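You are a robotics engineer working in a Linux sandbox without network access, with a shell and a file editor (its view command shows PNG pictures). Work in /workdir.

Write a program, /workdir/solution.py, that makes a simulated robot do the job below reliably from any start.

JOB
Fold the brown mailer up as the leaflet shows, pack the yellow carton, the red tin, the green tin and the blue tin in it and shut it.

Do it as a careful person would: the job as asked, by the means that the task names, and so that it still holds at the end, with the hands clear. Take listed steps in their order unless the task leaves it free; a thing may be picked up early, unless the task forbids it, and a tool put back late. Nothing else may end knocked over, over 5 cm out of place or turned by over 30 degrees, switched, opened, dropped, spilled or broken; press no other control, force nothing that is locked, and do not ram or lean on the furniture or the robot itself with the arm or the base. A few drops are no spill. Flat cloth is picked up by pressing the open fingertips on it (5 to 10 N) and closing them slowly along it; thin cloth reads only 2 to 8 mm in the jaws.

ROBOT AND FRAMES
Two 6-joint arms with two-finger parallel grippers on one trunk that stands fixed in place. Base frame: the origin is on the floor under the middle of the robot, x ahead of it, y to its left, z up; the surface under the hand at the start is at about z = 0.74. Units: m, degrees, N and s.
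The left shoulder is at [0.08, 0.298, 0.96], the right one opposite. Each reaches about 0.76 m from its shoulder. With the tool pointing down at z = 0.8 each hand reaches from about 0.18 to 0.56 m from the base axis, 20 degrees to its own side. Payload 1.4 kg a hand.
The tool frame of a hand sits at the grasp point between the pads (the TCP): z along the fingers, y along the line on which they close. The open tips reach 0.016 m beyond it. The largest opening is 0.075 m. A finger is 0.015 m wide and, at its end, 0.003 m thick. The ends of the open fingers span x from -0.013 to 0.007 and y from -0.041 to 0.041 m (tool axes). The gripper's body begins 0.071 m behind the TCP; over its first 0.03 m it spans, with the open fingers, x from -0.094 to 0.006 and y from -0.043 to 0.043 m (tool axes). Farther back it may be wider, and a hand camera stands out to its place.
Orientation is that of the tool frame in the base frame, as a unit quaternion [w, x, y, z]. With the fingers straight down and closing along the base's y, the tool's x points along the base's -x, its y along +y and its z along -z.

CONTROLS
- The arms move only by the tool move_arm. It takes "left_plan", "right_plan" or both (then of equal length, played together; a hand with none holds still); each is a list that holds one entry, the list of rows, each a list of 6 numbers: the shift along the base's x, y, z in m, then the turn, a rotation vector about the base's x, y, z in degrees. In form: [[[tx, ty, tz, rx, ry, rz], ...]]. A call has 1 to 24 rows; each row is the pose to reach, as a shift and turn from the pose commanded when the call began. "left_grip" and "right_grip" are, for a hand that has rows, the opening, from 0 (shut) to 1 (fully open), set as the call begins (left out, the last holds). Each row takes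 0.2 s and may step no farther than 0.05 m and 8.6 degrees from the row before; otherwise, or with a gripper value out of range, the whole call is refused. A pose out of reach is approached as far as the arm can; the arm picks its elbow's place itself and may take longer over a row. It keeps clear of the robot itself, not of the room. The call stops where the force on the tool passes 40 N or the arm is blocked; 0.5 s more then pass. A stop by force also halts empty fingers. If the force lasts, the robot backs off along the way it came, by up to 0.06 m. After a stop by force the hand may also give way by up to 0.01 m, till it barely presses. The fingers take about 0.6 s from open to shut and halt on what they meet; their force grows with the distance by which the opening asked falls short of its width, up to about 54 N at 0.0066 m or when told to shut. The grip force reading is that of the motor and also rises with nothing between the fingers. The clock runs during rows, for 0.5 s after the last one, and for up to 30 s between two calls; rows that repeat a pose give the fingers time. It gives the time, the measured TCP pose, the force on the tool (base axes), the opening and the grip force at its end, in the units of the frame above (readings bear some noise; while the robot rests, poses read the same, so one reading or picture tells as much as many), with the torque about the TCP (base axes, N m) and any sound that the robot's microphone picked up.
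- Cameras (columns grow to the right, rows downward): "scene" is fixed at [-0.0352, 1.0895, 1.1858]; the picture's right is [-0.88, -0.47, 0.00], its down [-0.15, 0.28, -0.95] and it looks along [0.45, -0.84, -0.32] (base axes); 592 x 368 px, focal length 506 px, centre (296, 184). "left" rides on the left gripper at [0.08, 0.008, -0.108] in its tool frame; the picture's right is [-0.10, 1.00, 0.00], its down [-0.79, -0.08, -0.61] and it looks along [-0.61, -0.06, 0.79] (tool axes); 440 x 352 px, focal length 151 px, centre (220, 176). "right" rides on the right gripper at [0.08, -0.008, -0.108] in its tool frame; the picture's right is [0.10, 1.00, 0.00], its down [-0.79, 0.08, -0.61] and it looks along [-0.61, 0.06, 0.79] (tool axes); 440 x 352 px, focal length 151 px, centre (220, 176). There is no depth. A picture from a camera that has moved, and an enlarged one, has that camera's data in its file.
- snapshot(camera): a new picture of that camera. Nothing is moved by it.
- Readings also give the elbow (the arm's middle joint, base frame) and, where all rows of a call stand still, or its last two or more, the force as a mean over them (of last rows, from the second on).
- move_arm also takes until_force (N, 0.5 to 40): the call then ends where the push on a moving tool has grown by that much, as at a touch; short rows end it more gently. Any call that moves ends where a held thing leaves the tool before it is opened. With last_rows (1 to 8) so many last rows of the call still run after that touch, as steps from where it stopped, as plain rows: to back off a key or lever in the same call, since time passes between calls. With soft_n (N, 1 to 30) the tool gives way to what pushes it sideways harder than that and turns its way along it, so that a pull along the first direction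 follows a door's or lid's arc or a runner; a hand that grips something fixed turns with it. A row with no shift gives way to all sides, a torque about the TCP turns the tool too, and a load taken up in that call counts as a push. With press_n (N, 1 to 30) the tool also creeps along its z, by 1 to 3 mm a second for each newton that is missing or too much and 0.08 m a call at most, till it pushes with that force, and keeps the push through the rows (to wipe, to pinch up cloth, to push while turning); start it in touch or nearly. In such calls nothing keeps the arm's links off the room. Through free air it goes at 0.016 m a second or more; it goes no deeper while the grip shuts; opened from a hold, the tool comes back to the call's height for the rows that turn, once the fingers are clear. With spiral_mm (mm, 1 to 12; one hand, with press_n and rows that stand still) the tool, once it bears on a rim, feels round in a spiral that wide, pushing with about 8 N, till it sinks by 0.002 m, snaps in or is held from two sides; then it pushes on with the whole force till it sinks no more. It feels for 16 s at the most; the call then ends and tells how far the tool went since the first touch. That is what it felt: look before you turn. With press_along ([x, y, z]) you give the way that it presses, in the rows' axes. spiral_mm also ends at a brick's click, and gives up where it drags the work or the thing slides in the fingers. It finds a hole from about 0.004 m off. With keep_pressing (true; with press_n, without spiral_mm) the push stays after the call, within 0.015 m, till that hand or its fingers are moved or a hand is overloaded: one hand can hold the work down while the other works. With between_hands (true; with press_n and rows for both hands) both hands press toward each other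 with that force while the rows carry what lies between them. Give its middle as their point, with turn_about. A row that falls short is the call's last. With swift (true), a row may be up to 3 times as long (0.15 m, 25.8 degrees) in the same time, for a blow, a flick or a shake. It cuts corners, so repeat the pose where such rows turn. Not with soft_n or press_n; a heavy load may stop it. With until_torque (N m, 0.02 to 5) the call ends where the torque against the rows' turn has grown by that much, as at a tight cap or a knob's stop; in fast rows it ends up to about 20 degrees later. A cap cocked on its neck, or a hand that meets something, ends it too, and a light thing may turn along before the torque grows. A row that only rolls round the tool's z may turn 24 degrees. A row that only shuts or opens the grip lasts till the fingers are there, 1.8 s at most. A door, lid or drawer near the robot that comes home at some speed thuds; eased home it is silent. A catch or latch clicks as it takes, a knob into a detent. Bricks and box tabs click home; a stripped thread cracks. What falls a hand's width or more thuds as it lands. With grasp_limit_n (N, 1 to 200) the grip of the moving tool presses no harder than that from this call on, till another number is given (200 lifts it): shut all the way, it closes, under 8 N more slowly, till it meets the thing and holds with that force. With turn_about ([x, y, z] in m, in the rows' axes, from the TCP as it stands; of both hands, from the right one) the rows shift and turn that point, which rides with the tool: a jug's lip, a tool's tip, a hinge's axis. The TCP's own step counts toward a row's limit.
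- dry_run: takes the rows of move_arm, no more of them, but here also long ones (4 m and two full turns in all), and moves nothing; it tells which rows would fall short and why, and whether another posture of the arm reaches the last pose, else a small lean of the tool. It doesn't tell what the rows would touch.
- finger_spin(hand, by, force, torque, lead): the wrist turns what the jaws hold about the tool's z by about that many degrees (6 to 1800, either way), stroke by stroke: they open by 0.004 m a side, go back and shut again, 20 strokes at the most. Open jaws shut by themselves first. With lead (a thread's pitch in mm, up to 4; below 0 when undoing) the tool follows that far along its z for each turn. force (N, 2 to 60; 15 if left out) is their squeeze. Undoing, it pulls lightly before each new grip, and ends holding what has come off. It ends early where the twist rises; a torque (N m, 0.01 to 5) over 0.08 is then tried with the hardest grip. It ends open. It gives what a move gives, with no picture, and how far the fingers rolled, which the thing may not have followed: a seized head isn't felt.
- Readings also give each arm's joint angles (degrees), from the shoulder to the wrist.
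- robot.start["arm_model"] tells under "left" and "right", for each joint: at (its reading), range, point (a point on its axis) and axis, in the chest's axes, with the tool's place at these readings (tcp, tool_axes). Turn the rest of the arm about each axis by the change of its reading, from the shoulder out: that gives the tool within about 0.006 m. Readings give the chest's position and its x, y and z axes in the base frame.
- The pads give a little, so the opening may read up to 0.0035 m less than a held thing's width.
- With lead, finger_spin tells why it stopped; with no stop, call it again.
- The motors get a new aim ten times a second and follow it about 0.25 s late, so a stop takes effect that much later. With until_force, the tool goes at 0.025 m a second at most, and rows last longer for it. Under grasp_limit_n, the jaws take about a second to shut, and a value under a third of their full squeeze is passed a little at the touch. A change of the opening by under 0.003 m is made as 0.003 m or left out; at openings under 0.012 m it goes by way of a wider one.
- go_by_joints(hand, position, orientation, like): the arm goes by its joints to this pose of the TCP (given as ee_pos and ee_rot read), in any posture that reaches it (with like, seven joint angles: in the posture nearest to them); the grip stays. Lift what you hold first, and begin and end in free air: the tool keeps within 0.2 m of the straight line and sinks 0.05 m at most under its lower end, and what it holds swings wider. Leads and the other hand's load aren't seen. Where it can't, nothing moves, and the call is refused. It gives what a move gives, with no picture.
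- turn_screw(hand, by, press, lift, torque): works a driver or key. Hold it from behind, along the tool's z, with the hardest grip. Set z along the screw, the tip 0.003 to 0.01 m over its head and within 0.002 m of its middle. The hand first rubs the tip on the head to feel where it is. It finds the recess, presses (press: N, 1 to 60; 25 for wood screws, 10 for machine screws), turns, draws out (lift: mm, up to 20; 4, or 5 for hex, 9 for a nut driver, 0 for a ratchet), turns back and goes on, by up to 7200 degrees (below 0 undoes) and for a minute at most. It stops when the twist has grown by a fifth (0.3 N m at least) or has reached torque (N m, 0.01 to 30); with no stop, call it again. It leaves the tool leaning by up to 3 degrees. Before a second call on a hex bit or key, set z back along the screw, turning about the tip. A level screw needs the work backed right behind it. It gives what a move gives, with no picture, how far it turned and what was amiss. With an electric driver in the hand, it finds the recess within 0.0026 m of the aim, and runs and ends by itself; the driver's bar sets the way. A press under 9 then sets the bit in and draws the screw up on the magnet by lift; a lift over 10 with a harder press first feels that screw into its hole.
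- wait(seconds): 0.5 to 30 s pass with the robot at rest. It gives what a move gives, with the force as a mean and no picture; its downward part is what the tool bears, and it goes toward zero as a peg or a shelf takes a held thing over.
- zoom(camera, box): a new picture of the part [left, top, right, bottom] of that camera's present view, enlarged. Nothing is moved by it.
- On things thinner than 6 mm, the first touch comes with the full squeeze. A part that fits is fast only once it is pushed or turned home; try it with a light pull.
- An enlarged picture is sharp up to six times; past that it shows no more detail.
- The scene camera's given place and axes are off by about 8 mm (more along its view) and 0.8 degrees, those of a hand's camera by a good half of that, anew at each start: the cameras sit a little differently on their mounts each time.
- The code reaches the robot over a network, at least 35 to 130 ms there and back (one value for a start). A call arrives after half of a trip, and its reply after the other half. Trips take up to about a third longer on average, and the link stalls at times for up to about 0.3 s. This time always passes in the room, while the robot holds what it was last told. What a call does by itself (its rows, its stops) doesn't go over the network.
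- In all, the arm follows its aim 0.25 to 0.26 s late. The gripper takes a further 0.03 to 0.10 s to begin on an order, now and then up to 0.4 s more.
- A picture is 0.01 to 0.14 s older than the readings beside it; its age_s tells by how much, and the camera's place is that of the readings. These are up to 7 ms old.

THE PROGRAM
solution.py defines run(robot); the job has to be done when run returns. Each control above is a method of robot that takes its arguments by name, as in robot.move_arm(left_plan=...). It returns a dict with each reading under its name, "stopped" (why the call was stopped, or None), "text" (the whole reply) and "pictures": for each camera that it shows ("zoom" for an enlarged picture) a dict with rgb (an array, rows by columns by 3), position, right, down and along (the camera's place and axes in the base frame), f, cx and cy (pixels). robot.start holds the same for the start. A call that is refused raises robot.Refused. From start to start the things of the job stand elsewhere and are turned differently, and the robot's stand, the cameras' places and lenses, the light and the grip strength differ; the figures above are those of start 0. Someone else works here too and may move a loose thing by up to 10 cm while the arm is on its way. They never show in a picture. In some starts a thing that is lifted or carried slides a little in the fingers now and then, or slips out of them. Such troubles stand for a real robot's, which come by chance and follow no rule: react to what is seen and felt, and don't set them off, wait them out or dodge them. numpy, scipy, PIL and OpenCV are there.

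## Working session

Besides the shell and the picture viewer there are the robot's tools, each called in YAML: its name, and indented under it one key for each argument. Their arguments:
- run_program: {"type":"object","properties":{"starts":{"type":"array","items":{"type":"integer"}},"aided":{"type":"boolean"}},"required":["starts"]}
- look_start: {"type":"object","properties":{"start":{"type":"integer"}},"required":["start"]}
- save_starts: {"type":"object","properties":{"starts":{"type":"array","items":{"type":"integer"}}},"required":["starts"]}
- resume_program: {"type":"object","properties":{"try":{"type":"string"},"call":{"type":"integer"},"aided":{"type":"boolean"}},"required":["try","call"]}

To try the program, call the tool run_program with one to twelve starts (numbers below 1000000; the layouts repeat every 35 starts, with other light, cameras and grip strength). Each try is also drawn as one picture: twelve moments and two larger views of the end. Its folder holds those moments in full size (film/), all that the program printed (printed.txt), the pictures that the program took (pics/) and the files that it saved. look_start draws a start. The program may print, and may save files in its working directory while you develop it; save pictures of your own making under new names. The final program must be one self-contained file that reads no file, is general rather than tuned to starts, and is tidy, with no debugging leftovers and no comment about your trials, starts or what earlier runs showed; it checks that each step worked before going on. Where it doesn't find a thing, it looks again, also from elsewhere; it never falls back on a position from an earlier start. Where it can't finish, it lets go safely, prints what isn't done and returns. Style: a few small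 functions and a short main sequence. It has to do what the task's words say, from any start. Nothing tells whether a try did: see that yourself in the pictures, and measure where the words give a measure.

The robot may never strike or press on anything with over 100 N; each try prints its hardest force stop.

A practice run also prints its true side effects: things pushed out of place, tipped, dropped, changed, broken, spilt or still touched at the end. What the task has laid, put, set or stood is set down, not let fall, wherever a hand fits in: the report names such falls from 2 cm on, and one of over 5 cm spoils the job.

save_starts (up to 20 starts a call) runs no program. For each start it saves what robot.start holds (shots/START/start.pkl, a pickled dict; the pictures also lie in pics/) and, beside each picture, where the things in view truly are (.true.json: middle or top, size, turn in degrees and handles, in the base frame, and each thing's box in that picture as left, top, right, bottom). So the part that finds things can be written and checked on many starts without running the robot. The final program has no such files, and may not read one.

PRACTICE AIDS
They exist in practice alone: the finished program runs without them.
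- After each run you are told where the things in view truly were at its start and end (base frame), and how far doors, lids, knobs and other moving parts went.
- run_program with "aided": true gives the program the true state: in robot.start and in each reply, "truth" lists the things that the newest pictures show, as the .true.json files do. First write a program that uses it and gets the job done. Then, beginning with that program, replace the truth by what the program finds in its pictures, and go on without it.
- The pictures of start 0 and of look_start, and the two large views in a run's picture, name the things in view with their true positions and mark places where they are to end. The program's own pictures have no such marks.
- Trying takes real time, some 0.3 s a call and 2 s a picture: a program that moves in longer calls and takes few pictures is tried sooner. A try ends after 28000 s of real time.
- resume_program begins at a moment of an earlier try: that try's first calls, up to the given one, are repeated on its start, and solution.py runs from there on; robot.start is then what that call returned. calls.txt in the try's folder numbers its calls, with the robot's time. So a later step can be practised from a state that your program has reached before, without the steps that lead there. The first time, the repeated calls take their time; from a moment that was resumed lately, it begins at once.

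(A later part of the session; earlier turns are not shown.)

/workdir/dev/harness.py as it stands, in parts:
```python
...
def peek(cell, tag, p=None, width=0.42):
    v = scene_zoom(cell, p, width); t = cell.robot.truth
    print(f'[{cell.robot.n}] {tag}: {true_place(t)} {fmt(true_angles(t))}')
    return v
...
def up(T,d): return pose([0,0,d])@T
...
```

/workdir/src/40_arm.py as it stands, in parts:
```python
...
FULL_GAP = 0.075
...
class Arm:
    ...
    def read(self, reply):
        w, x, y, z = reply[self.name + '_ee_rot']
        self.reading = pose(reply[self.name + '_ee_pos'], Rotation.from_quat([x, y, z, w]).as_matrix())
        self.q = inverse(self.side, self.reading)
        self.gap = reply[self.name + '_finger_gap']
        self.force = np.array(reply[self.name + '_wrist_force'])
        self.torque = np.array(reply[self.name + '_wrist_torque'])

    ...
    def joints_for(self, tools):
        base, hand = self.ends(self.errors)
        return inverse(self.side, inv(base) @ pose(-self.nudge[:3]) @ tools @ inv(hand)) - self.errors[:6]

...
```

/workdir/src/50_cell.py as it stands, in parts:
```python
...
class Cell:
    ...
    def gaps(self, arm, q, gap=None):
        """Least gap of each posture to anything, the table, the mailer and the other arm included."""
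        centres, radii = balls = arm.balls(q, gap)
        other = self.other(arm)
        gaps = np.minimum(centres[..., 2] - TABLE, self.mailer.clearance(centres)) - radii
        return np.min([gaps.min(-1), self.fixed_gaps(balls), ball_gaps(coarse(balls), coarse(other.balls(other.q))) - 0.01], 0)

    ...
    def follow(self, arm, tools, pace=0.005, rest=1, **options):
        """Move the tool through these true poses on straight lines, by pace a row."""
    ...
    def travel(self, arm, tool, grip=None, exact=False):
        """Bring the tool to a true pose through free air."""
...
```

```bash
cd /workdir && cat src/30_vision.py src/40_arm.py
```

```text
# ---------------------------------------------------------------- seeing the mailer

def stated_pose(picture):
    R = Rotation.from_matrix(np.array([picture['right'], picture['down'], picture['along']]).T).as_matrix()
    return pose(picture['position'], R)


class View:
    """A picture, the best guess of its camera's pose, and the doubt of that guess (mm, degrees)."""

    def __init__(self, picture, camera=None, doubt=(15, 4)):
        self.guess = self.camera = stated_pose(picture) if camera is None else camera
        self.doubt = np.repeat(doubt, 3)
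        self.f, self.centre = picture['f'], np.array([picture['cx'], picture['cy']]) - 0.5
        self.rgb = cv2.GaussianBlur(picture['rgb'].astype(np.float32), (0, 0), 0.7)
        red, _, blue = np.moveaxis(self.rgb, -1, 0)
        self.warmth = (red - blue) / (red + blue + 10)
        self.tone = red - 0.5 * blue

    def project(self, points):
        local = apply(inv(self.camera), points)
        return self.f * local[..., :2] / np.maximum(local[..., 2:], 1e-3) + self.centre

    def rays(self, pixels):
        flat = (np.asarray(pixels, float) - self.centre) / self.f
        return np.concatenate([flat, np.ones_like(flat[..., :1])], -1) @ self.camera[:3, :3].T

    def on_level(self, pixels, height):
        rays = self.rays(pixels)
        return self.camera[:3, 3] + rays * (height - self.camera[2, 3]) / np.minimum(rays[..., 2:], -1e-3)

    @staticmethod
    def sample(image, pixels, outside=np.nan):
        return map_coordinates(image, [pixels[..., 1], pixels[..., 0]], order=1, cval=outside)


def outline_in(view, mailer):
    """The mailer's edge points that stand against the background in this view, with their normals in the picture."""
    frames, eye = np.array(list(mailer.frames.values()))[EDGE_PANEL], view.camera[:3, 3]
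    points = (frames[:, :3, :3] @ EDGE_POINT[..., None])[..., 0] + frames[:, :3, 3]
    out, face = (frames[:, :3, :3] @ EDGE_NORMAL[..., None])[..., 0], frames[:, :3, 2]
    across = unit(np.cross(np.cross(out, face), points - eye))
    across *= np.sign(dot(across, out))[:, None]
    points = points + CARD / 2 * np.where(EDGE_CREASE[:, None], across, face * np.sign(dot(face, eye - points))[:, None])
    pixels = view.project(points)
    good = (apply(inv(view.camera), points)[:, 2] > 0.03) & np.isfinite(view.sample(view.tone, pixels))
    good[good] = np.isinf(mailer.hits(eye, (points + 0.002 * across)[good]).min(1))
    good[good] = np.isfinite(mailer.hits(eye, (points - 0.004 * across)[good]).min(1))
    along = unit(view.project(points + 0.001 * np.cross(out, face)) - pixels)
    normals = along[:, ::-1] * [1, -1]
    normals *= np.sign(dot(normals, view.project(points + 0.001 * across) - pixels))[:, None]
    return points[good], normals[good], EDGE_PANEL[good]


def edge_misses(view, points, normals, reach):
    """How far along its normal the edge of the card lies from each point (pixels; not a number where none shows)."""
    steps = np.linspace(-reach, reach, 61)
    line = view.project(points)[:, None] + steps[:, None] * normals[:, None]

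    def read(image, shift):
        return view.sample(image, line + shift * normals[:, None])

    card_ends = (read(view.warmth, -3) > 0.1) & (read(view.warmth, 4) < -0.06)
    drop = np.nan_to_num(np.where(card_ends, read(view.tone, -1) - read(view.tone, 1), 0))
    best = (drop * (1 - 0.3 * (steps / reach) ** 2)).argmax(1)
    return np.where((drop.max(1) > 10) & (best > 0) & (best < 60), steps[best], np.nan)


def edge_rows(view, mailer, reach):
    """Misses of the outline, and how they change with the mailer's place, its creases and the camera's pose."""
    points, normals, panels = outline_in(view, mailer)
    misses = edge_misses(view, points, normals, reach)
    points, normals, panels, misses = (a[np.isfinite(misses)] for a in (points, normals, panels, misses))
    local = apply(inv(view.camera), points)
    pull = np.c_[normals, -dot(normals, local[:, :2]) / local[:, 2]] * view.f / local[:, 2:] @ view.camera[:3, :3].T

    def turning(centre, axis):
        return np.radians(dot(pull, np.cross(axis, points - centre)))

    columns = [pull[:, 0] / 1000, pull[:, 1] / 1000, turning(mailer.place[:3, 3], Z)]
    columns += [turning(mailer.point(name, 0, 0), mailer.way(name, PANELS[name].axis)) * CARRIES[panels, i]
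                for i, name in enumerate(HINGES)]
    camera = np.c_[-pull / 1000, np.array([-turning(view.camera[:3, 3], axis) for axis in (X, Y, Z)]).T]
    return misses, np.array(columns).T, camera


def fit_mailer(views, guess, loose=None, slide=(5, 2), reaches=(16, 16, 10, 10, 6, 4, 3, 3)):
    """Fit the mailer and the cameras to the edges in the views.

    loose gives the doubt of crease angles (degrees), slide that of the place (mm, degrees).
    Returns the mailer, with the doubt that is left and the number of edge points that agree.
    """
    doubt = np.r_[slide[0], slide[0], slide[1], [(loose or {}).get(name, 0.01) for name in HINGES],
                  np.ravel([view.doubt for view in views])]
    own, x, mailer = 3 + len(HINGES), np.zeros(len(doubt)), guess
    for reach in reaches:
        firmness, push, agree = np.diag(doubt ** -2.0), -x / doubt ** 2, 0
        for i, view in enumerate(views):
            misses, shape, camera = edge_rows(view, mailer, reach)
            rows = np.zeros((len(misses), len(x)))
            rows[:, :own], rows[:, own + 6 * i:own + 6 * i + 6] = shape, camera
            scatter, step = max(reach / 4, 0.6), np.zeros(len(x))
            for _ in range(4):
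                weights = 0.3 / (scatter ** 2 + (misses - rows @ step) ** 2)
                step = np.linalg.solve(np.diag(doubt ** -2.0) + rows.T * weights @ rows, rows.T @ (weights * misses))
            firmness, push = firmness + rows.T * weights @ rows, push + rows.T @ (weights * misses)
            agree += (np.abs(misses) < 1).sum()
        x += np.linalg.solve(firmness, push)
        mailer = Mailer(shifted(guess.place, np.r_[x[:2] / 1000, 0, 0, 0, x[2]]),
                        {name: guess.angles[name] + change for name, change in zip(HINGES, x[3:])})
        for view, change in zip(views, x[own:].reshape(-1, 6)):
            view.camera = shifted(view.guess, np.r_[change[:3] / 1000, change[3:]])
    left = np.sqrt(np.diag(np.linalg.inv(firmness)))
    mailer.doubt, mailer.agree = dict(zip(['x', 'y', 'yaw'] + HINGES, left)), agree
    return mailer


def find_blank(views, yaws=np.arange(-180, 180, 4)):
    """Rough place of the flat blank: the best match of its shape with brown on blue in the views."""
    cell = 0.005
    grid = np.stack(np.meshgrid(np.arange(-0.3, 1.1, cell), np.arange(-0.7, 0.7, cell), TABLE, indexing='ij'), -1)[:, :, 0]
    evidence = 0
    for view in views:
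        warmth = view.sample(view.warmth, view.project(grid), 0)
        evidence = evidence + (warmth > 0.14) * 1.0 - (warmth < -0.1)
    span = np.arange(-68, 69) * cell
    around = np.stack(np.meshgrid(span, span, 0, indexing='ij'), -1)[:, :, 0]
    beyond = np.min([panel.beyond(around) for panel in PANELS.values()], 0)
    shape = np.where(beyond < 0.001, 1, np.where(beyond < 0.04, -1, 0)).astype(np.float32)
    best = (-np.inf,)
    for yaw in yaws:
        turned = cv2.warpAffine(shape, cv2.getRotationMatrix2D((68, 68), float(yaw), 1), shape.shape)
        _, score, _, (j, i) = cv2.minMaxLoc(cv2.matchTemplate(evidence.astype(np.float32), turned, cv2.TM_CCORR))
        best = max(best, (score, *grid[i + 68, j + 68, :2], yaw))
    return Mailer(on_table(*best[1:])), best[0] / (shape != 0).sum()


# ---------------------------------------------------------------- one arm: its true pose and the room it takes

TIP, TIP_HALF = np.array([-0.001, 0, 0.016]), np.array([0.008, 0.003, 0])
FULL_GAP = 0.075


def finger_balls():
    """Balls (x, y, z, radius) that fill one finger, with its pad on y = 0."""
    balls = []
    for up, thick, wide in [(2, 4, 13), (6, 4, 17), (10, 4, 20), (15, 5, 25), (20, 5, 29), (26, 6, 34), (33, 8, 40),
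                            (42, 12, 48), (53, 17, 60), (68, 22, 95)]:
        count = int(np.ceil((wide - thick) / max(thick, 5))) + 1
        balls += [(x, max(thick / 2 - 1, 0), 16 - up, thick / 2) for x in np.linspace(6 - thick / 2, 6 - wide + thick / 2, count)]
    return np.array(balls) / 1000


FINGER = finger_balls()
HAND = np.array([(x, y, -76, 14) for x in (-8, -32, -56, -80) for y in (-26, 0, 26)]
                + [(-44, 0, z, 31) for z in (-105, -135, -165)] + [(-80, 0, -100, 16), (90, 0, -120, 22)]
                + [(x, 0, -120, 11) for x in (0, 20, 40, 60)]) / 1000


def hand_balls(gap):
    finger = FINGER + [0, gap / 2, 0, 0]
    return np.vstack([finger, finger * [1, -1, 1, 1], HAND])


class Arm:
    """The motors' readings of an arm, and the corrections that turn them into its true pose."""

    def __init__(self, name, start):
        self.name, self.side = name, SIDE[name]
        self.read(start)
        self.command = self.reading
        self.mount = inv(self.reading) @ stated_pose(start['pictures'][name])
        self.eye = self.mount
        self.errors = np.zeros(18)
        self.nudge = np.zeros(6)
        self.lag = np.zeros(3)

    def read(self, reply):
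        w, x, y, z = reply[self.name + '_ee_rot']
        self.reading = pose(reply[self.name + '_ee_pos'], Rotation.from_quat([x, y, z, w]).as_matrix())
        self.q = inverse(self.side, self.reading)
        self.gap = reply[self.name + '_finger_gap']
        self.force = np.array(reply[self.name + '_wrist_force'])
        self.torque = np.array(reply[self.name + '_wrist_torque'])

    def ends(self, errors):
        """Corrections at the shoulder and at the hand."""
        shoulder = pose([0.06, 0.3 * self.side, 0.96])
        return shoulder @ small(errors[6:12]) @ inv(shoulder), small(errors[12:]) @ self.mount @ inv(self.eye)

    def tool_at(self, q, errors=None):
        errors = self.errors if errors is None else errors
        base, hand = self.ends(errors)
        return pose(self.nudge[:3]) @ base @ forward(self.side, q + errors[:6])[0] @ hand

    def joints_for(self, tools):
        base, hand = self.ends(self.errors)
        return inverse(self.side, inv(base) @ pose(-self.nudge[:3]) @ tools @ inv(hand)) - self.errors[:6]

    @property
    def tool(self):
        return self.tool_at(self.q)

    @property
    def camera(self):
        return self.tool @ self.eye

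    def balls(self, q, gap=None):
        """Centres and radii of balls that fill the hand and the arm at joint angles q."""
        tools, joints = self.tool_at(q), forward(self.side, q + self.errors[:6])[1]
        hand = hand_balls(self.gap if gap is None else gap)
        centres = [hand[:, :3] @ np.swapaxes(tools[..., :3, :3], -1, -2) + tools[..., None, :3, 3]]
        radii = [hand[:, 3]]
        for i, (count, radius) in enumerate([(5, 0.042), (7, 0.037), (2, 0.035)]):
            share = np.linspace(0, 1, count, endpoint=False)[:, None]
            centres.append(joints[..., i, None, :] * (1 - share) + joints[..., i + 1, None, :] * share)
            radii.append([radius] * count)
        motor = unit(np.cross(joints[..., 3, :] - joints[..., 2, :], arm_plane(self.side, q[..., 0])[1]))
        centres.append((joints[..., 3, :] + 0.052 * motor)[..., None, :])
        return np.concatenate(centres, -2), np.concatenate(radii + [[0.038]])


def box_distance(points, low, high):
    return np.linalg.norm(np.maximum(np.maximum(np.array(low) - points, points - np.array(high)), 0), axis=-1)


def ball_gaps(first, second):
    """Least gap between each posture's balls and a second, fixed set of balls."""
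    (centres, radii), (others, sizes) = first, second
    square = dot(centres, centres)[..., None] + dot(others, others) - 2 * centres @ others.T
    return (np.sqrt(np.maximum(square, 0)) - sizes - radii[:, None]).min((-1, -2))


def coarse(balls):
    """The same balls without most of the small ones in the fingers."""
    centres, radii = balls
    keep = (radii > 0.005) | (np.arange(len(radii)) % 4 == 0)
    return centres[..., keep, :], np.maximum(radii[keep], 0.006)
```

```bash
cd /workdir && cat src/50_cell.py src/60_calibrate.py
```

```text
# ---------------------------------------------------------------- both arms in the room

LEAFLET_WIDTH, LEAFLET_HEIGHT, LEAFLET_LEAN = 0.425, 0.27, 0.13


class Cell:
    """The robot and what it knows of the table."""

    def __init__(self, robot):
        self.robot = robot
        self.arms = {name: Arm(name, robot.start) for name in SIDE}
        self.scene = View(robot.start['pictures']['scene'], doubt=(8, 0.8))
        self.mailer, self.leaflet, self.items = None, None, {}
        self.random = np.random.default_rng(0)

    def other(self, arm):
        return self.arms[OTHER[arm.name]]

    def fixed_gaps(self, balls):
        """Least gap of each posture to the robot's plate and post, the leaflet and the things on the table."""
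        centres, radii = balls
        gaps = np.minimum(box_distance(centres, (-0.08, -0.44, 0.8), (0.16, 0.44, 0.86)),
                          box_distance(centres, (-0.08, -0.03, 0.8), (-0.01, 0.03, 2))) - 0.02
        if self.leaflet is not None:
            x, y, z = np.moveaxis(apply(inv(self.leaflet), centres), -1, 0)
            face = (z * LEAFLET_LEAN - x * LEAFLET_HEIGHT) / np.hypot(LEAFLET_LEAN, LEAFLET_HEIGHT)
            gaps = np.minimum(gaps, np.max([face, -y, y - LEAFLET_WIDTH, z - LEAFLET_HEIGHT], 0) - 0.005)
        for item in self.items.values():
            gaps = np.minimum(gaps, item.distance(centres))
        return (gaps - radii).min(-1)

    def gaps(self, arm, q, gap=None):
        """Least gap of each posture to anything, the table, the mailer and the other arm included."""
        centres, radii = balls = arm.balls(q, gap)
        other = self.other(arm)
        gaps = np.minimum(centres[..., 2] - TABLE, self.mailer.clearance(centres)) - radii
        return np.min([gaps.min(-1), self.fixed_gaps(balls), ball_gaps(coarse(balls), coarse(other.balls(other.q))) - 0.01], 0)

    def play(self, arm, joints, grip=None, **options):
        """Send postures as rows. Returns why the arm stopped early, or None."""
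        rows = forward(arm.side, joints)[0]
        rows[:, :3, 3] += arm.lag
        if grip is not None:
            options[arm.name + '_grip'] = grip / FULL_GAP
        steps, last = [], arm.command
        for row in rows:
            shift, turn = distance(last, row)
            count = int(max(shift / 0.048, turn / 8.3)) + 1
            steps += [shifted(last, offset(last, row) * (i + 1) / count) for i in range(count)]
            last = row
        for first in range(0, len(steps), 24):
            part = steps[first:first + 24]
            reply = self.robot.move_arm(**{arm.name + '_plan': [[offset(arm.command, row).tolist() for row in part]]}, **options)
            self.note(reply)
            why = reply['stopped'] or next((line for line in reply['text'].split('\n') if 'out of reach' in line), None)
            arm.command = arm.reading if why else part[-1]
            if why:
                arm.lag = np.zeros(3)
                return why
        return None

    def note(self, reply):
        self.reply = reply
        for arm in self.arms.values():
            arm.read(reply)

    def follow(self, arm, tools, pace=0.005, rest=1, **options):
        """Move the tool through these true poses on straight lines, by pace a row."""
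        rows, last = [], arm.tool_at(inverse(arm.side, pose(-arm.lag) @ arm.command))
        for tool in tools:
            shift, turn = distance(last, tool)
            count = max(int(np.ceil(max(shift / pace, turn / min(pace * 800, 7)))), 1)
            rows += [shifted(last, offset(last, tool) * (i + 1) / count) for i in range(count)]
            last = tool
        return self.play(arm, arm.joints_for(np.array(rows + rows[-1:] * rest)), **options)

    def settle(self, arm, tool, within=0.0008):
        """In free air, take out what the soft joints stay behind their aim."""
        for _ in range(3):
            miss = tool[:3, 3] - arm.tool[:3, 3]
            if np.linalg.norm(miss) < within:
                break
            arm.lag = np.clip(arm.lag + miss, -0.008, 0.008)
            self.follow(arm, [tool])

    def route(self, arm, goal, gap=None, room=0.02):
        """Postures that lead to the goal posture clear of everything, or None."""
        start = arm.q
        near = np.minimum(self.gaps(arm, np.array([start, goal]), gap) - 0.002, room)

        def line(a, b):
            return np.linspace(a, b, int(np.abs(b - a).max() / 1.5) + 2)

        def free(a, b):
            q = line(a, b)
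            need = np.min([near[i] + 0.001 * np.abs(q - end).max(1) for i, end in enumerate((start, goal))], 0)
            return all((self.gaps(arm, q[i::3], gap) >= np.minimum(need[i::3], room)).all() for i in range(min(3, len(q))))

        corners = search_route(start, goal, free, self.random)
        return corners and np.vstack([line(a, b)[1:] for a, b in zip(corners, corners[1:])])

    def travel(self, arm, tool, grip=None, exact=False):
        """Bring the tool to a true pose through free air."""
        goal = arm.joints_for(tool)
        for _ in range(3):
            joints = self.route(arm, goal, None if grip is None else max(grip, arm.gap))
            if joints is None:
                break
            arm.lag = np.zeros(3)
            why = self.play(arm, np.vstack([joints[2::3], goal, goal]), grip)
            if not why:
                return self.settle(arm, tool) if exact else None
            print('on the way:', why)
        raise Failed(f'the {arm.name} hand finds no free way')

    def park(self, arm):
        self.travel(arm, pose([0.27, 0.36 * arm.side, 0.98], rot(Y, -10) @ DOWN))

    def view(self, arm, box=None, doubt=(1.5, 0.2)):
        if box is None:
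            return View(self.robot.snapshot(camera=arm.name)['pictures'][arm.name], arm.camera, doubt)
        return View(self.robot.zoom(camera=arm.name, box=[int(b) for b in box])['pictures']['zoom'], arm.camera, doubt)


def search_route(start, goal, free, random):
    """Corners of a free way between two postures: two random trees grow till they meet."""
    if free(start, goal):
        return [start, goal]
    trees = [[[start]], [[goal]]]
    for turn in range(600):
        grown, facing = trees[turn % 2], trees[1 - turn % 2]
        aim = start + random.random() * (goal - start) + random.normal(0, 1, 6) * [25, 25, 25, 25, 20, 30]
        aim = np.clip(aim - [0, 15, 0, 0, 0, 0], JOINT_RANGE[:, 0] + [5, 5, 35, 5, 20, 5], JOINT_RANGE[:, 1] - 5)
        branch = min(grown, key=lambda way: np.linalg.norm(way[-1] - aim))
        step = branch[-1] + (aim - branch[-1]) * min(1, random.choice([8, 25, 50]) / np.linalg.norm(aim - branch[-1]))
        if not free(branch[-1], step):
            continue
        grown.append(branch + [step])
        meeting = min(facing, key=lambda way: np.linalg.norm(way[-1] - step))
        if free(step, meeting[-1]):
            corners = (grown[-1] + meeting[::-1])[::1 - 2 * (turn % 2)]
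            short = [0]
            while short[-1] < len(corners) - 1:
                short.append(next(j for j in range(len(corners) - 1, short[-1], -1)
                                  if j == short[-1] + 1 or free(corners[short[-1]], corners[j])))
            return [corners[i] for i in short]
    return None


# ---------------------------------------------------------------- learning where the hands truly are

FINGERTIP = np.array([0.005, 0.0394, 0.0155])
ERROR_SIZES = np.array([2, 2, 2, 3, 3, 3, 8, 8, 8, 1, 1, 1, 8, 8, 8, 0.5, 0.5, 0.5])


def calibration_postures(cell, arm, count):
    """Postures, as unlike each other as may be, from which the hand's camera sees much of the flat blank."""
    draw = cell.random.uniform
    tools = np.array([cell.mailer.place @ pose([draw(-0.08, 0.15), draw(-0.08, 0.18) * arm.side, draw(0.1, 0.19)],
                                               rot(Y, draw(-30, 25)) @ rot(X, draw(-45, 15) * arm.side)
                                               @ rot(Z, draw(-100, 100)) @ DOWN) for _ in range(1500)])
    joints = arm.joints_for(tools)
    local = inv(tools @ arm.eye) @ cell.mailer.place @ np.c_[EDGE_POINT[~EDGE_CREASE], np.ones((~EDGE_CREASE).sum())].T
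    seen = ((np.abs(local[:, 0]) < 1.3 * local[:, 2]) & (local[:, 1] > -local[:, 2]) & (local[:, 1] < 0)).mean(1)
    joints = joints[(joint_room(joints) > 8) & (joints[:, 2] > 40) & (seen > 0.4)][:200]
    joints = joints[cell.gaps(arm, joints) > 0.05]
    chosen = [joints[np.linalg.norm(joints - arm.q, axis=1).argmin()]]
    while len(chosen) < count:
        chosen.append(joints[np.linalg.norm((joints[:, None] - chosen) * [2, 1, 1, 1, 1.5, 0.6], axis=2).min(1).argmax()])
    ordered = [chosen.pop(0)]
    while chosen:
        ordered.append(chosen.pop(int(np.abs(np.array(chosen) - ordered[-1]).max(1).argmin())))
    return ordered


def fit_arms(cell, sightings):
    """Fit both arms' errors and the blank's place to sightings (arm, joints, camera pose on the blank)."""
    arms, guess = list(cell.arms.values()), cell.mailer.place

    def place(x):
        return shifted(guess, np.r_[x[:2] / 1000, 0, 0, 0, x[2]])

    def misses(x):
        errors = dict(zip(arms, x[3:].reshape(2, -1)))
        rows = [offset(arm.tool_at(q, errors[arm]), place(x) @ camera @ inv(arm.eye)) * np.repeat([1000, 7], 3)
                for arm, q, camera in sightings]
        return np.r_[np.ravel(rows), x[:3] / 30, x[3:] / np.tile(ERROR_SIZES, 2)]

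    fit = least_squares(misses, np.r_[0, 0, 0, arms[0].errors, arms[1].errors], loss='soft_l1', f_scale=2, max_nfev=12)
    for arm, errors in zip(arms, fit.x[3:].reshape(2, -1)):
        arm.errors = errors
    cell.mailer = Mailer(place(fit.x))
    return np.median(np.abs(fit.fun[:6 * len(sightings)]))


def fingertip_in(view, expected):
    """The pixel of the dark fingertip that points up in the picture near the expected pixel."""
    grey = view.rgb.mean(2)
    finger = (np.abs(view.warmth) < 0.1) & (grey < 130)
    _, labels, stats, _ = cv2.connectedComponentsWithStats(cv2.morphologyEx(finger.astype(np.uint8), cv2.MORPH_OPEN, np.ones((3, 3))))
    bottom = labels[-2][labels[-2] > 0]
    if not len(bottom):
        return None
    rows, columns = np.nonzero(labels == np.bincount(bottom).argmax())
    top, middle = rows.min(), int(columns[rows <= rows.min() + 4].mean())
    if np.hypot(middle - expected[0], top - expected[1]) > 100 or top < 12 or not 20 < middle < grey.shape[1] - 20:
        return None
    patch = grey[top - 10:top + 12, middle - 16:middle + 17]
    bright, dark = np.median(patch[:5]), np.median(patch[-5:, 14:19])
    if bright < dark + 40:
        return None
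    cover = np.clip((bright - patch) / (bright - dark) * 1.6 - 0.3, 0, 1)
    depth = cover.sum(0).max()
    end = cover[len(cover) - int(depth):][:6].sum(0)
    return np.array([middle - 16 + end @ np.arange(len(end)) / end.sum(), top + 11.5 - depth])


def find_fingertips(cell, arm):
    """Correct the camera's place on the hand by where it sees the open fingertips against the card."""
    tips, found = FINGERTIP * [[1, 1, 1], [1, -1, 1]], []
    for tip in tips:
        local = apply(inv(arm.mount), tip)
        u, v = 151 * local[:2] / local[2] + [220, 176]
        view = cell.view(arm, [u - 40, v - 32, u + 40, v + 32])
        view.camera = arm.mount
        pixel = fingertip_in(view, view.project(tip))
        if pixel is None:
            return False
        found.append(unit(view.rays(pixel)))
    aside = [np.eye(3) - np.outer(ray, ray) for ray in found]
    arm.eye = pose(np.linalg.solve(sum(aside), sum(a @ tip for a, tip in zip(aside, tips))), arm.mount[:3, :3])
    return True


def tips_over_card(cell, arm):
    for tip in FINGERTIP * [[1, 1, 1], [1, -1, 1]]:
        around = apply(arm.tool, tip + 0.012 * np.array([X, -X, Y, -Y]))
        if np.isinf(cell.mailer.hits(arm.camera[:3, 3], around).min(1)).any():
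            return False
    return True


def calibrate(cell):
    """Look at the flat blank from many postures, and so learn the errors of both arms and of the scene camera."""
    sightings = []
    for arm in cell.arms.values():
        cell.park(cell.other(arm))
        tips_found = False
        for q in calibration_postures(cell, arm, 9):
            cell.travel(arm, arm.tool_at(q), FULL_GAP)
            view = cell.view(arm, doubt=(15, 4))
            rough = find_blank([view], angle(*cell.mailer.place[[1, 0], 0]) + np.arange(-10, 11, 2))[0]
            if fit_mailer([view], rough, slide=(0.01, 0.01)).agree > 100:
                sightings.append((arm, arm.q, inv(rough.place) @ view.camera))
                scatter = fit_arms(cell, sightings)
            if not tips_found and tips_over_card(cell, arm):
                tips_found = find_fingertips(cell, arm)
        print(arm.name, tips_found, len(sightings), scatter, arm.errors, (arm.eye - arm.mount)[:3, 3] * 1000)
    fit_mailer([cell.scene], cell.mailer, slide=(0.01, 0.01), reaches=(25, 25, 16, 8, 8, 6, 4, 3, 3))
    cell.sightings = sightings
```

```bash
cd /workdir && cat src/70_strokes.py dev/harness.py dev/mk.sh dev/e4.py dev/lib.py dev/sheet.py
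```

```text
# ---------------------------------------------------------------- planning strokes

def all_orientations():
    ways = [-Z] + [sind(tilt) * (cosd(to) * X + sind(to) * Y) - cosd(tilt) * Z
                   for tilt in range(12, 100, 12) for to in np.linspace(0, 360, int(26 * sind(tilt)) + 1, endpoint=False)]
    return np.array([axes(way, np.cross(way, [0.01, 1, 0.02])) @ rot(Z, spin) for way in ways for spin in range(0, 360, 20)])


ORIENTATIONS = all_orientations()


def touch(R, point, normal, tip=TIP):
    """Tool poses that lay the fingertips on a surface at this point; the normal points to the fingers' side."""
    return pose(point + (np.abs(normal @ R) @ TIP_HALF)[..., None] * normal - R @ tip, R)


def moved(tools, shift):
    return pose(shift) @ tools


class Stroke:
    """A way of one tool, with the shape that the mailer has at each of its poses."""

    def __init__(self, arm, tools, shapes, gap, score):
        self.arm, self.tools, self.shapes, self.gap, self.score = arm, tools, shapes, gap, score

    def balls(self):
        centres, radii = coarse(self.arm.balls(self.arm.joints_for(self.tools), self.gap))
        return centres.reshape(-1, 3), np.tile(radii, len(centres))


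def rank(cell, arm, ways, shapes, gap=0, cost=0, touched=(), beside=None, count=1, depth=0.03):
    """The best of these ways (choices by steps by poses): within reach, with room all round, and cheap.

    The last `depth` of the fingers may meet the table and the touched panels. beside holds balls to keep clear of.
    """
    joints = arm.joints_for(ways)
    reach = joint_room(joints).min(1) - np.maximum(np.abs(np.diff(joints, axis=1)).max((1, 2), initial=0) - 60, 0)
    cost = cost + np.zeros(len(ways)) + np.maximum(15 - reach, 0) * 0.5
    keep = np.flatnonzero(reach > 3)
    keep = keep[np.argsort(cost[keep] + cell.random.random(len(keep)))][:900]
    room = np.full(len(keep), 0.012)
    for step in np.argsort(np.arange(len(shapes)) % 3, kind='stable'):
        centres, radii = balls = arm.balls(joints[keep, step], gap)
        far = np.r_[np.tile(FINGER[:, 2], 2), np.full(len(radii) - 2 * len(FINGER), -1)] < TIP[2] - depth
        rest = [name for name in PANELS if name not in touched]
        gaps = [cell.fixed_gaps(balls), (centres[:, far, 2] - TABLE - radii[far]).min(1),
                (shapes[step].clearance(centres[:, far], touched) - radii[far]).min(1),
                (shapes[step].clearance(centres, rest) - radii).min(1)]
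        if beside is not None:
            gaps.append((ball_gaps(coarse(balls), beside) - 0.012) / 2)
        room = np.min([room] + gaps, 0)
        keep, room = keep[room > 0], room[room > 0]
        if not len(keep):
            return []
    scores = room * 1000 - cost[keep]
    return [Stroke(arm, ways[keep[i]], shapes, gap, scores[i]) for i in np.argsort(-scores)[:count]]


def best(strokes, what):
    if not strokes:
        raise Failed(f'no way to {what}')
    return max(strokes, key=lambda stroke: stroke.score)


def press_down(cell, arm, tool, force):
    """From just above, press the fingertips down at this pose. Returns how far below it the arm then aims."""
    depth = 0.003
    while True:
        cell.follow(arm, [moved(tool, -depth * Z)], pace=0.006)
        if np.linalg.norm(arm.force) > force + 4 or arm.force[2] > force - 2 or depth > 0.03:
            return depth
        depth += np.clip((force - arm.force[2]) / 2200, 0.002, 0.006)


def holds_beside(cell, stroke, places):
    """Ways for the other hand to hold the base down all through a stroke."""
    arm, mailer = cell.other(stroke.arm), stroke.shapes[0]
    turns = ORIENTATIONS[ORIENTATIONS[:, 2, 2] < -0.6]
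    tools = np.concatenate([touch(turns, apply(mailer.place, [u, v, CARD]), Z) for u, v in places])
    tools = tools[cell.random.permutation(len(tools))[:4000]]
    shapes = stroke.shapes[::-1][::3]
    flat = [name for name in PANELS if mailer.frames[name][2, 2] > 0.999 and shapes[0].frames[name][2, 2] > 0.999]
    return rank(cell, arm, np.repeat(tools[:, None], len(shapes), 1), shapes, cost=20 * (1 + tools[:, 2, 2]), touched=flat,
                beside=stroke.balls(), depth=0.02)


def with_hold(cell, strokes, places, what):
    """The best pair of one of these strokes and a hold by the other hand."""
    pairs = []
    for stroke in sorted(strokes, key=lambda stroke: -stroke.score):
        if pairs and stroke.score + 11 < max(pairs, key=lambda pair: pair[0])[0]:
            break
        pairs += [(stroke.score + hold.score, stroke, hold) for hold in holds_beside(cell, stroke, places)]
    if not pairs:
        raise Failed(f'no way to {what}')
    return max(pairs, key=lambda pair: pair[0])[1:]


def hold_down(cell, hold):
    cell.travel(hold.arm, moved(hold.tools[0], 0.012 * Z), 0, exact=True)
    print('hold', press_down(cell, hold.arm, hold.tools[0], 24), hold.arm.force)


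def let_go(cell, arm, lift=0.02):
    cell.follow(arm, [moved(arm.tool, lift * Z)], pace=0.02)


def pry_ways(cell, arm, name, width, alongs, roll):
    """Ways to pinch a flat panel between its edge and the card behind its crease, and to roll it up."""
    mailer = cell.mailer
    out, axis = mailer.way(name, PANELS[name].out), mailer.way(name, PANELS[name].axis)
    rolls = np.linspace(-1.5, roll, 5)
    ways, cost = [], []
    for along in alongs:
        for lean in range(-40, 41, 5):
            for sign in (1, -1):
                level = rot(out, lean) @ axes(-Z, np.cross(sign * out, -Z))
                point = mailer.point(name, along, width - 0.069, CARD / 2)
                start = touch(level, point, Z, TIP - sign * 0.0355 * Y)
                ways.append([turn_about(point, axis, a) @ start for a in rolls])
                cost.append(abs(lean) / 4 + abs(along) * 20 + (40 - roll) / 2)
    shapes = [mailer.folded({name: max(a, 0) * 1.1}) for a in rolls]
    return rank(cell, arm, np.array(ways), shapes, FULL_GAP, np.array(cost), list(PANELS), depth=0.02)


def pry_up(cell, name, width, alongs):
    """Give a flat panel a lasting bend, so that a finger fits under it."""
    stroke = best([way for arm in cell.arms.values() for roll in (38, 33, 28, 24)
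                   for way in pry_ways(cell, arm, name, width, alongs, roll)], 'pry up the ' + name)
    arm, tools = stroke.arm, stroke.tools
    print('pry', name, arm.name, stroke.score, distance(tools[0], tools[-1])[1], tools[0][:3, 2])
    cell.park(cell.other(arm))
    cell.travel(arm, moved(tools[0], 0.012 * Z), FULL_GAP, exact=True)
    tools = moved(tools, -press_down(cell, arm, tools[0], 25) * Z)
    cell.follow(arm, tools[:1], grip=0.05, rest=4, grasp_limit_n=14)
    print(arm.force, arm.gap)
    for tool in tools[1:]:
        why = cell.follow(arm, [tool], pace=0.006)
        print(arm.force, arm.gap, why, tang(cell, name))
    cell.follow(arm, [tools[2]], pace=0.006)
    cell.follow(arm, [tools[2]], grip=FULL_GAP, rest=2, grasp_limit_n=200)
    cell.follow(arm, [arm.tool @ pose(-0.04 * Z)], pace=0.01)


import pickle, time, traceback, os
np.set_printoptions(precision=1, suppress=True, linewidth=200)
LOG = []
TRUE_NAMES = {'front wall': 'front', 'back wall': 'back', 'lid': 'lid'}
for _s in SIDE:
    TRUE_NAMES.update({_s + ' front ear': _s + ' front ear', _s + ' back ear': _s + ' back ear', _s + ' lid wing': _s + ' wing',
                       _s + ' outer wall': _s + ' outer', _s + ' wall top': _s + ' top', _s + ' inner wall': _s + ' inner'})
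def short(n): return ''.join(w[0] for w in n.split()).upper() if ' ' in n else n
def true_angles(truth):
    return {TRUE_NAMES.get(t['name'][13:], 'tuck'): t['now'] for t in truth or [] if 'now' in t}
def xyyaw(T): return np.array([T[0, 3] * 1000, T[1, 3] * 1000, angle(T[1, 0], T[0, 0])])
def fmt(a, least=1.5): return ' '.join(f'{short(k)}={v:.0f}' for k, v in a.items() if abs(v) > least)
class Spy:
    def __init__(self, robot):
        self._r, self.start, self.Refused, self.n, self.cell, self.truth = robot, robot.start, robot.Refused, 0, None, None
    def __getattr__(self, name):
        def call(**kw):
            r = getattr(self._r, name)(**kw); self.n += 1
            if r.get('pictures'): self.truth = r.get('truth')
            c = self.cell
            for line in r['text'].split('\n'):
                if any(w in line for w in ('click', 'thud', 'crack', 'sound', 'heard')): print('   SOUND', self.n, line)
            e = dict(n=self.n, name=name, kw=kw, r=dict(r))
            if c is not None and r.get('pictures') and c.mailer is not None:
                e['tools'] = {h: a.tool for h, a in c.arms.items()}; e['cams'] = {h: a.camera for h, a in c.arms.items()}; e['cams']['scene'] = c.scene.camera
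                e['mailer'] = (c.mailer.place, dict(c.mailer.angles)); e['q'] = {h: a.q for h, a in c.arms.items()}
            LOG.append(e)
            return r
        return call
def state_of(cell):
    return dict(arms={h: dict(a.__dict__) for h, a in cell.arms.items()}, n=cell.robot.n, mailer=(cell.mailer.place, cell.mailer.angles),
                scene=dict(cell.scene.__dict__), items={k: dict(v.__dict__) for k, v in cell.items.items()},
                rest={k: v for k, v in cell.__dict__.items() if k not in ('robot', 'arms', 'scene', 'mailer', 'items', 'sightings')})
def mark(cell, name):
    pickle.dump(state_of(cell), open(f'state_{name}.pkl', 'wb')); print(f'== {name}: call {cell.robot.n}')
def restore(spy, path):
    s = pickle.load(open(path, 'rb')); cell = Cell.__new__(Cell); cell.__dict__.update(s['rest']); cell.robot = spy; spy.n = s['n']
    def make(cls, d):
        o = cls.__new__(cls); o.__dict__.update(d); return o
    cell.arms = {h: make(Arm, d) for h, d in s['arms'].items()}; cell.scene = make(View, s['scene']); cell.mailer = Mailer(*s['mailer'])
    cell.items = {k: make(Item, d) for k, d in s['items'].items()}; spy.cell = cell
    return cell
def scene_zoom(cell, p=None, width=0.42):
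    s = cell.scene; p = cell.mailer.place[:3, 3] + [0, 0, 0.04] if p is None else p
    u, v = s.project(p); w = s.f * width / apply(inv(s.camera), p)[2] / 2; h = w * 368 / 592
    u = np.clip(u, w, 592 - w); v = np.clip(v, h, 368 - h)
    return View(cell.robot.zoom(camera='scene', box=[int(u - w), int(v - h), int(u + w), int(v + h)])['pictures']['zoom'], s.camera, (0.3, 0.03))
def true_place(truth):
    m = [t for t in truth or [] if t['name'] == 'brown mailer']
    return (np.array([m[0]['centre'][0] * 1000, m[0]['centre'][1] * 1000, (m[0]['yaw'] + 270) % 360 - 180, m[0]['centre'][2] * 1000, m[0]['tilt']])) if m else None
def peek(cell, tag, p=None, width=0.42):
    v = scene_zoom(cell, p, width); t = cell.robot.truth
    print(f'[{cell.robot.n}] {tag}: {true_place(t)} {fmt(true_angles(t))}')
    return v
def run(robot):
    spy = Spy(robot)
    try:
        experiment(spy)
    except Exception:
        print(traceback.format_exc(limit=-3))
    finally:
        pickle.dump(LOG, open('log.pkl', 'wb'))
def pick(cell, arm, paths, gap=0):
    """paths: dict name -> list of tool poses; choose by room."""
    best=None
    other=cell.other(arm)
    for k,p in paths.items():
        q=arm.joints_for(np.array(p)); b=arm.balls(q,gap)
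        s=min(joint_room(q).min()/400, cell.fixed_gaps(b).min(), ball_gaps(coarse(b),coarse(other.balls(other.q))).min(),0.04)
        if best is None or s>best[0]+1e-4: best=(s,k,p)
    print('   pick',arm.name,best[1],f'{best[0]*1000:.0f}')
    return best[2]
def at(p,R,tip=TIP): return pose(np.asarray(p)-R@tip,R)
def up(T,d): return pose([0,0,d])@T
def patched(spy):
    cell = restore(spy,'/workdir/runs/008_start14/state_cal.pkl')
    for a in cell.arms.values(): a.eye=pose([0.0026,0,-0.0029])@a.eye
    return cell
def true_mailer(cell):
    p=true_place(cell.robot.truth)
    return p
def tang(cell,name,c=None,w=0.2):
    scene_zoom(cell,c,w); return true_angles(cell.robot.truth).get(name)
def resync(cell,bias=np.array([-4,-1,-0.5])):
    p=true_place(cell.robot.truth)[:3]+bias; cell.mailer=Mailer(on_table(p[0]/1000,p[1]/1000,p[2]),cell.mailer.angles)
def sync(cell,p=None):
    scene_zoom(cell,p); cell.mailer=cell.mailer.folded(true_angles(cell.robot.truth)); resync(cell)
def pinch_pose(shape,name,along,radius,slant,sign):
    out,axis=shape.way(name,PANELS[name].out),shape.way(name,PANELS[name].axis)
    z=-out*cosd(slant)+axis*sind(slant); y=sign*shape.way(name,Z)
    R=np.stack([np.cross(y,z),y,z],-1)
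    return pose(shape.point(name,along,radius)-R@TIP,R)
#!/bin/bash
cd /workdir; cat src/[1-8]*.py dev/harness.py dev/${1:-e1}.py > solution.py; python3 -m py_compile solution.py
def experiment(spy):
    cell = restore(spy,'/workdir/runs/022_start14/state_pried.pkl')
    name='front'; M=cell.mailer
    out=M.place[:3,:3]@-X
    best_=[]
    for arm in cell.arms.values():
      for a_end in (150,140,130,120):
        ways=[];cost=[]
        for along in (-0.06,-0.03,0.03,0.06):
          for slant in range(-45,46,15):
            for sign in (1,-1):
              for lam in (12,20,28):
                P=lambda a,r=0.028: pinch_pose(M.folded({name:a}),name,along,r,slant,sign)
                R=P(90-lam)[:3,:3]; tip=R@(TIP-sign*Y*FULL_GAP/2); down=unit(R[:,2]-M.way(name,Y)*(R[:,2]@M.way(name,Y)))
                low=0.011-0.008*abs(sind(slant))
                E=lambda a,pre=0.003: pose(M.folded({name:a}).point(name,along,0.0646,-CARD/2)+down*low-out*pre-tip,R)
                ways.append([E(14,-0.008),E(14,0.001),E(25),E(36),E(46,0.006),P(90-lam),P(90),P((90+a_end)/2),P(a_end)]); cost.append((150-a_end)/3+(28-lam)/3+abs(slant)/15)
        ways=np.array(ways)
        shapes=[M.folded({name:a}) for a in (14,14,25,36,46,70,90,(90+a_end)/2,a_end)]
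        best_+=rank(cell,arm,ways,shapes,FULL_GAP*0.9,np.array(cost),[name,'base'],count=2,depth=0.06)
    s=best(best_,'x'); print([(b.arm.name,round(b.score,1),b.shapes[-1].angles[name]) for b in best_])
    full=s.tools; s=Stroke(s.arm,full[:7],s.shapes[:7],FULL_GAP,s.score)
    s,h=with_hold(cell,[s],[(u,v) for u in (-0.02,0.02) for v in (-0.08,-0.04,0,0.04,0.08)],'x')
    arm=s.arm; print(arm.name,full[0][:3,2],full[-1][:3,2])
    cell.park(arm); hold_down(cell,h)
    cell.travel(arm,full[0],FULL_GAP,exact=True)
    print(cell.follow(arm,full[1:5],pace=0.005),arm.force); peek(cell,'lifted')
    mid=shifted(full[4],offset(full[4],full[5])/2)
    print(cell.follow(arm,[mid],grip=0.045,pace=0.01),arm.force); peek(cell,'half')
    print(cell.follow(arm,[full[5]],grip=0,pace=0.01,rest=3),arm.force,arm.gap); peek(cell,'pinched')
    let_go(cell,h.arm); cell.park(h.arm); sync(cell)
    mark(cell,'pinched')
    hinge,axis=M.point(name,0,0),M.way(name,PANELS[name].axis)
    aend=90+distance(full[6],full[8])[1]
    T=lambda a: turn_about(hinge,axis,a-90)@full[6]
    for a in (90,110,aend):
        print(cell.follow(arm,[T(b) for b in np.linspace(90 if a>90 else 80,a,5)],pace=0.008,rest=2),arm.force,arm.torque); peek(cell,f'turned {a}')
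        cell.follow(arm,[T(b) for b in np.linspace(a,80,5)],pace=0.008)
        cell.follow(arm,[T(80)],grip=FULL_GAP,rest=4); peek(cell,'open')
        spy.wait(seconds=5); peek(cell,'open+5')
        cell.follow(arm,[T(80)],grip=0,rest=4); peek(cell,'shut')
import glob,pickle,json,sys,os
for f in sorted(glob.glob('/workdir/src/*.py')): exec(open(f).read())
from PIL import Image
np.set_printoptions(precision=2,suppress=True,linewidth=200)
def rundir(run):
    return sorted(glob.glob('/workdir/runs/*'))[-1] if run=='last' else glob.glob('/workdir/runs/'+run+'*')[0]
def load(run='last'):
    return pickle.load(open(rundir(run)+'/log.pkl','rb'))
def shot(s):
    d=pickle.load(open(f'/workdir/shots/{s}/start.pkl','rb')); T={}
    for c in ('scene','left','right'):
        for t in json.load(open(f'/workdir/shots/{s}/pics/000_{c}.true.json'))['things']: T[t['name']]=t
    return d,T
def xyyaw(T): return np.array([T[0,3]*1000,T[1,3]*1000,angle(T[1,0],T[0,0])])
import sys,glob,os
from PIL import Image,ImageDraw
def sheet(files,cols=3,w=592,out='/tmp/a.png'):
    ims=[Image.open(f).convert('RGB') for f in files]
    ims=[i.resize((w,int(i.height*w/i.width)),Image.LANCZOS) for i in ims]
    rows=[ims[i:i+cols] for i in range(0,len(ims),cols)]
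    W=Image.new('RGB',(w*cols,sum(max(i.height for i in r) for r in rows)))
    y=0;k=0;d=ImageDraw.Draw(W)
    for r in rows:
        for j,i in enumerate(r):
            W.paste(i,(j*w,y)); d.text((j*w+3,y+3),os.path.basename(files[k])[:-4],fill=(255,255,0)); k+=1
        y+=max(i.height for i in r)
    W.save(out); print(W.size,len(files))
if __name__=='__main__':
    run=sorted(glob.glob('/workdir/runs/*'))[-1] if sys.argv[1]=='last' else glob.glob('/workdir/runs/'+sys.argv[1]+'*')[0]
    fs=[f for f in sorted(glob.glob(run+'/pics/*.png'),key=lambda f:int(os.path.basename(f).split('_')[0])) if not os.path.basename(f).startswith('000')]
    sl=slice(*[int(p) if p else None for p in sys.argv[2].split(':')]) if len(sys.argv)>2 else slice(None)
    sheet(fs[sl],int(sys.argv[3]) if len(sys.argv)>3 else 3,int(sys.argv[4]) if len(sys.argv)>4 else 592)
```

View /workdir/start0/pics/000_scene.png

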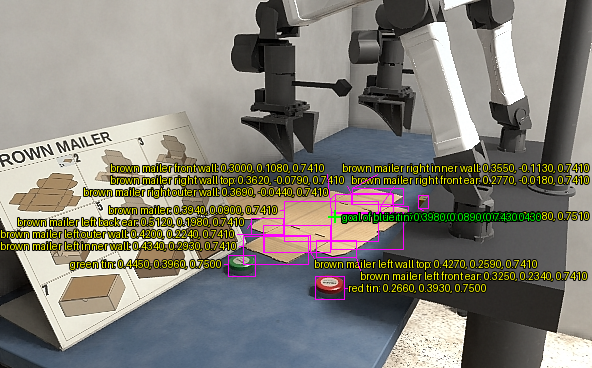

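```bash
cd /workdir && ls runs pics shots | head -80; ls runs/022_start14; cat runs/022_start14/printed.txt | head -30; nproc; free -g
```

```text
pics:

runs:
002_start3
003_start3
004_start3
005_start5
006_start3
006_start5
007_start4
008_start14
009_start14
010_start14
011_start14
012_start14
013_start14
014_start14
015_start14
016_start14
017_start14
018_start14
019_start14
020_start14
021_start14
022_start14
023_start14
024_start14
025_start14
026_start14

shots:
0
1
10
11
12
13
14
15
16
17
18
19
2
3
4
5
6
7
8
9
calls.txt
film
film.png
log.pkl
pics
printed.txt
solution.py
state_f105.pkl
state_f120.pkl
state_f60.pkl
state_f90.pkl
state_pried.pkl
pry front right 6.660079596446638 39.5 [ 0.   0.2 -1. ]
[-5.2 -2.8 25.2] 0.0706
[-5.7 -1.4 18.2] 0.0702 None 10.5
[ 1.5  3.3 16.6] 0.0617 None 20.7
[-3.2 -1.8 10.6] 0.0605 None 30.6
[-3.3 -1.4  9.1] 0.0599 None 40.8
[81] pried: [393.  16.  -2. 742.   0.] front=14
== pried: call 82
1
2.490845203399658 left 2.371615099345952 12.0 [ 0.9  0.2  0.3  0.3 -0.2 -0.9] [ 0.   0.6 -0.8]
None [ 0.8 -1.9 -1.2] [-0.5 -0.7 -3.1]
[92] pushed 60: [402.  19.  -4. 741.   0.] front=17
[94] back: [402.  19.  -4. 741.   0.] front=8
[98] free: [402.  20.  -4. 742.   0.] front=12
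== f60: call 99
6
2.201862335205078 left 12.0 12.0 [ 0.9  0.2  0.3  0.3 -0.2 -0.9] [ 0.2  0.5 -0.8]
None [-6.2 -0.8 20.2] [-3.1  1.6  0.1]
[114] pushed 90: [408.  25.  -3. 741.   0.] front=7
[116] back: [408.  25.  -3. 741.   0.] front=7
[120] free: [408.  25.  -3. 741.   0.] front=7
== f90: call 121
8
2.114131212234497 left 12.0 12.0 [ 0.9  0.2  0.3  0.3 -0.2 -0.9] [ 0.2  0.5 -0.8]
stopped in row 3 (left hand): the force on the tool passed its limit at 46 N (the readings are from after the stop); the commanded pose is now the measured one [-9.1  5.8 30.2] [-3.6  0.7 13.1]
[133] pushed 105: [412.  27.  -3. 742.   0.] 
[135] back: [412.  27.  -3. 741.   0.] front=7
[139] free: [412.  27.  -3. 741.   0.] front=7
== f105: call 140
8
2
               total        used        free      shared  buff/cache   available
Mem:               3           0           3           0           0           3
Swap:              0           0           0
```

```bash
cd /workdir && python3 - <<'E'
s=open('dev/e4.py').read()
s=s.replace("    cell.travel(arm,full[0],FULL_GAP,exact=True)\n","    print(cell.gaps(arm,arm.joints_for(np.array([up(full[0],d) for d in (0,0.01,0.02,0.03)])),FULL_GAP)*1000)\n    cell.travel(arm,up(full[0],0.025),FULL_GAP,exact=True); cell.follow(arm,[full[0]]); peek(cell,'start')\n")
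open('dev/e4.py','w').write(s)
E
dev/mk.sh e4; cat runs/026_start14/printed.txt
```

```text
[('left', np.float64(-4.2), 140), ('left', np.float64(-6.9), 140), ('left', np.float64(2.5), 130), ('left', np.float64(2.4), 130), ('left', np.float64(1.0), 120), ('left', np.float64(1.0), 120), ('right', np.float64(0.4), 140), ('right', np.float64(-0.0), 140), ('right', np.float64(3.3), 130), ('right', np.float64(3.3), 130), ('right', np.float64(1.0), 120), ('right', np.float64(1.0), 120)]
right [ 0.4  0.5 -0.8] [-0.5  0.5 -0.7]
hold 0.019954545454545454 [ 3.8  5.1 23. ]
Traceback (most recent call last):
  File "solution.py", line 967, in run
    experiment(spy)
    ~~~~~~~~~~^^^^^
  File "solution.py", line 1027, in experiment
    cell.travel(arm,full[0],FULL_GAP,exact=True)
    ~~~~~~~~~~~^^^^^^^^^^^^^^^^^^^^^^^^^^^^^^^^^
  File "solution.py", line 616, in travel
    raise Failed(f'the {arm.name} hand finds no free way')
<run_path>.Failed: the right hand finds no free way
```

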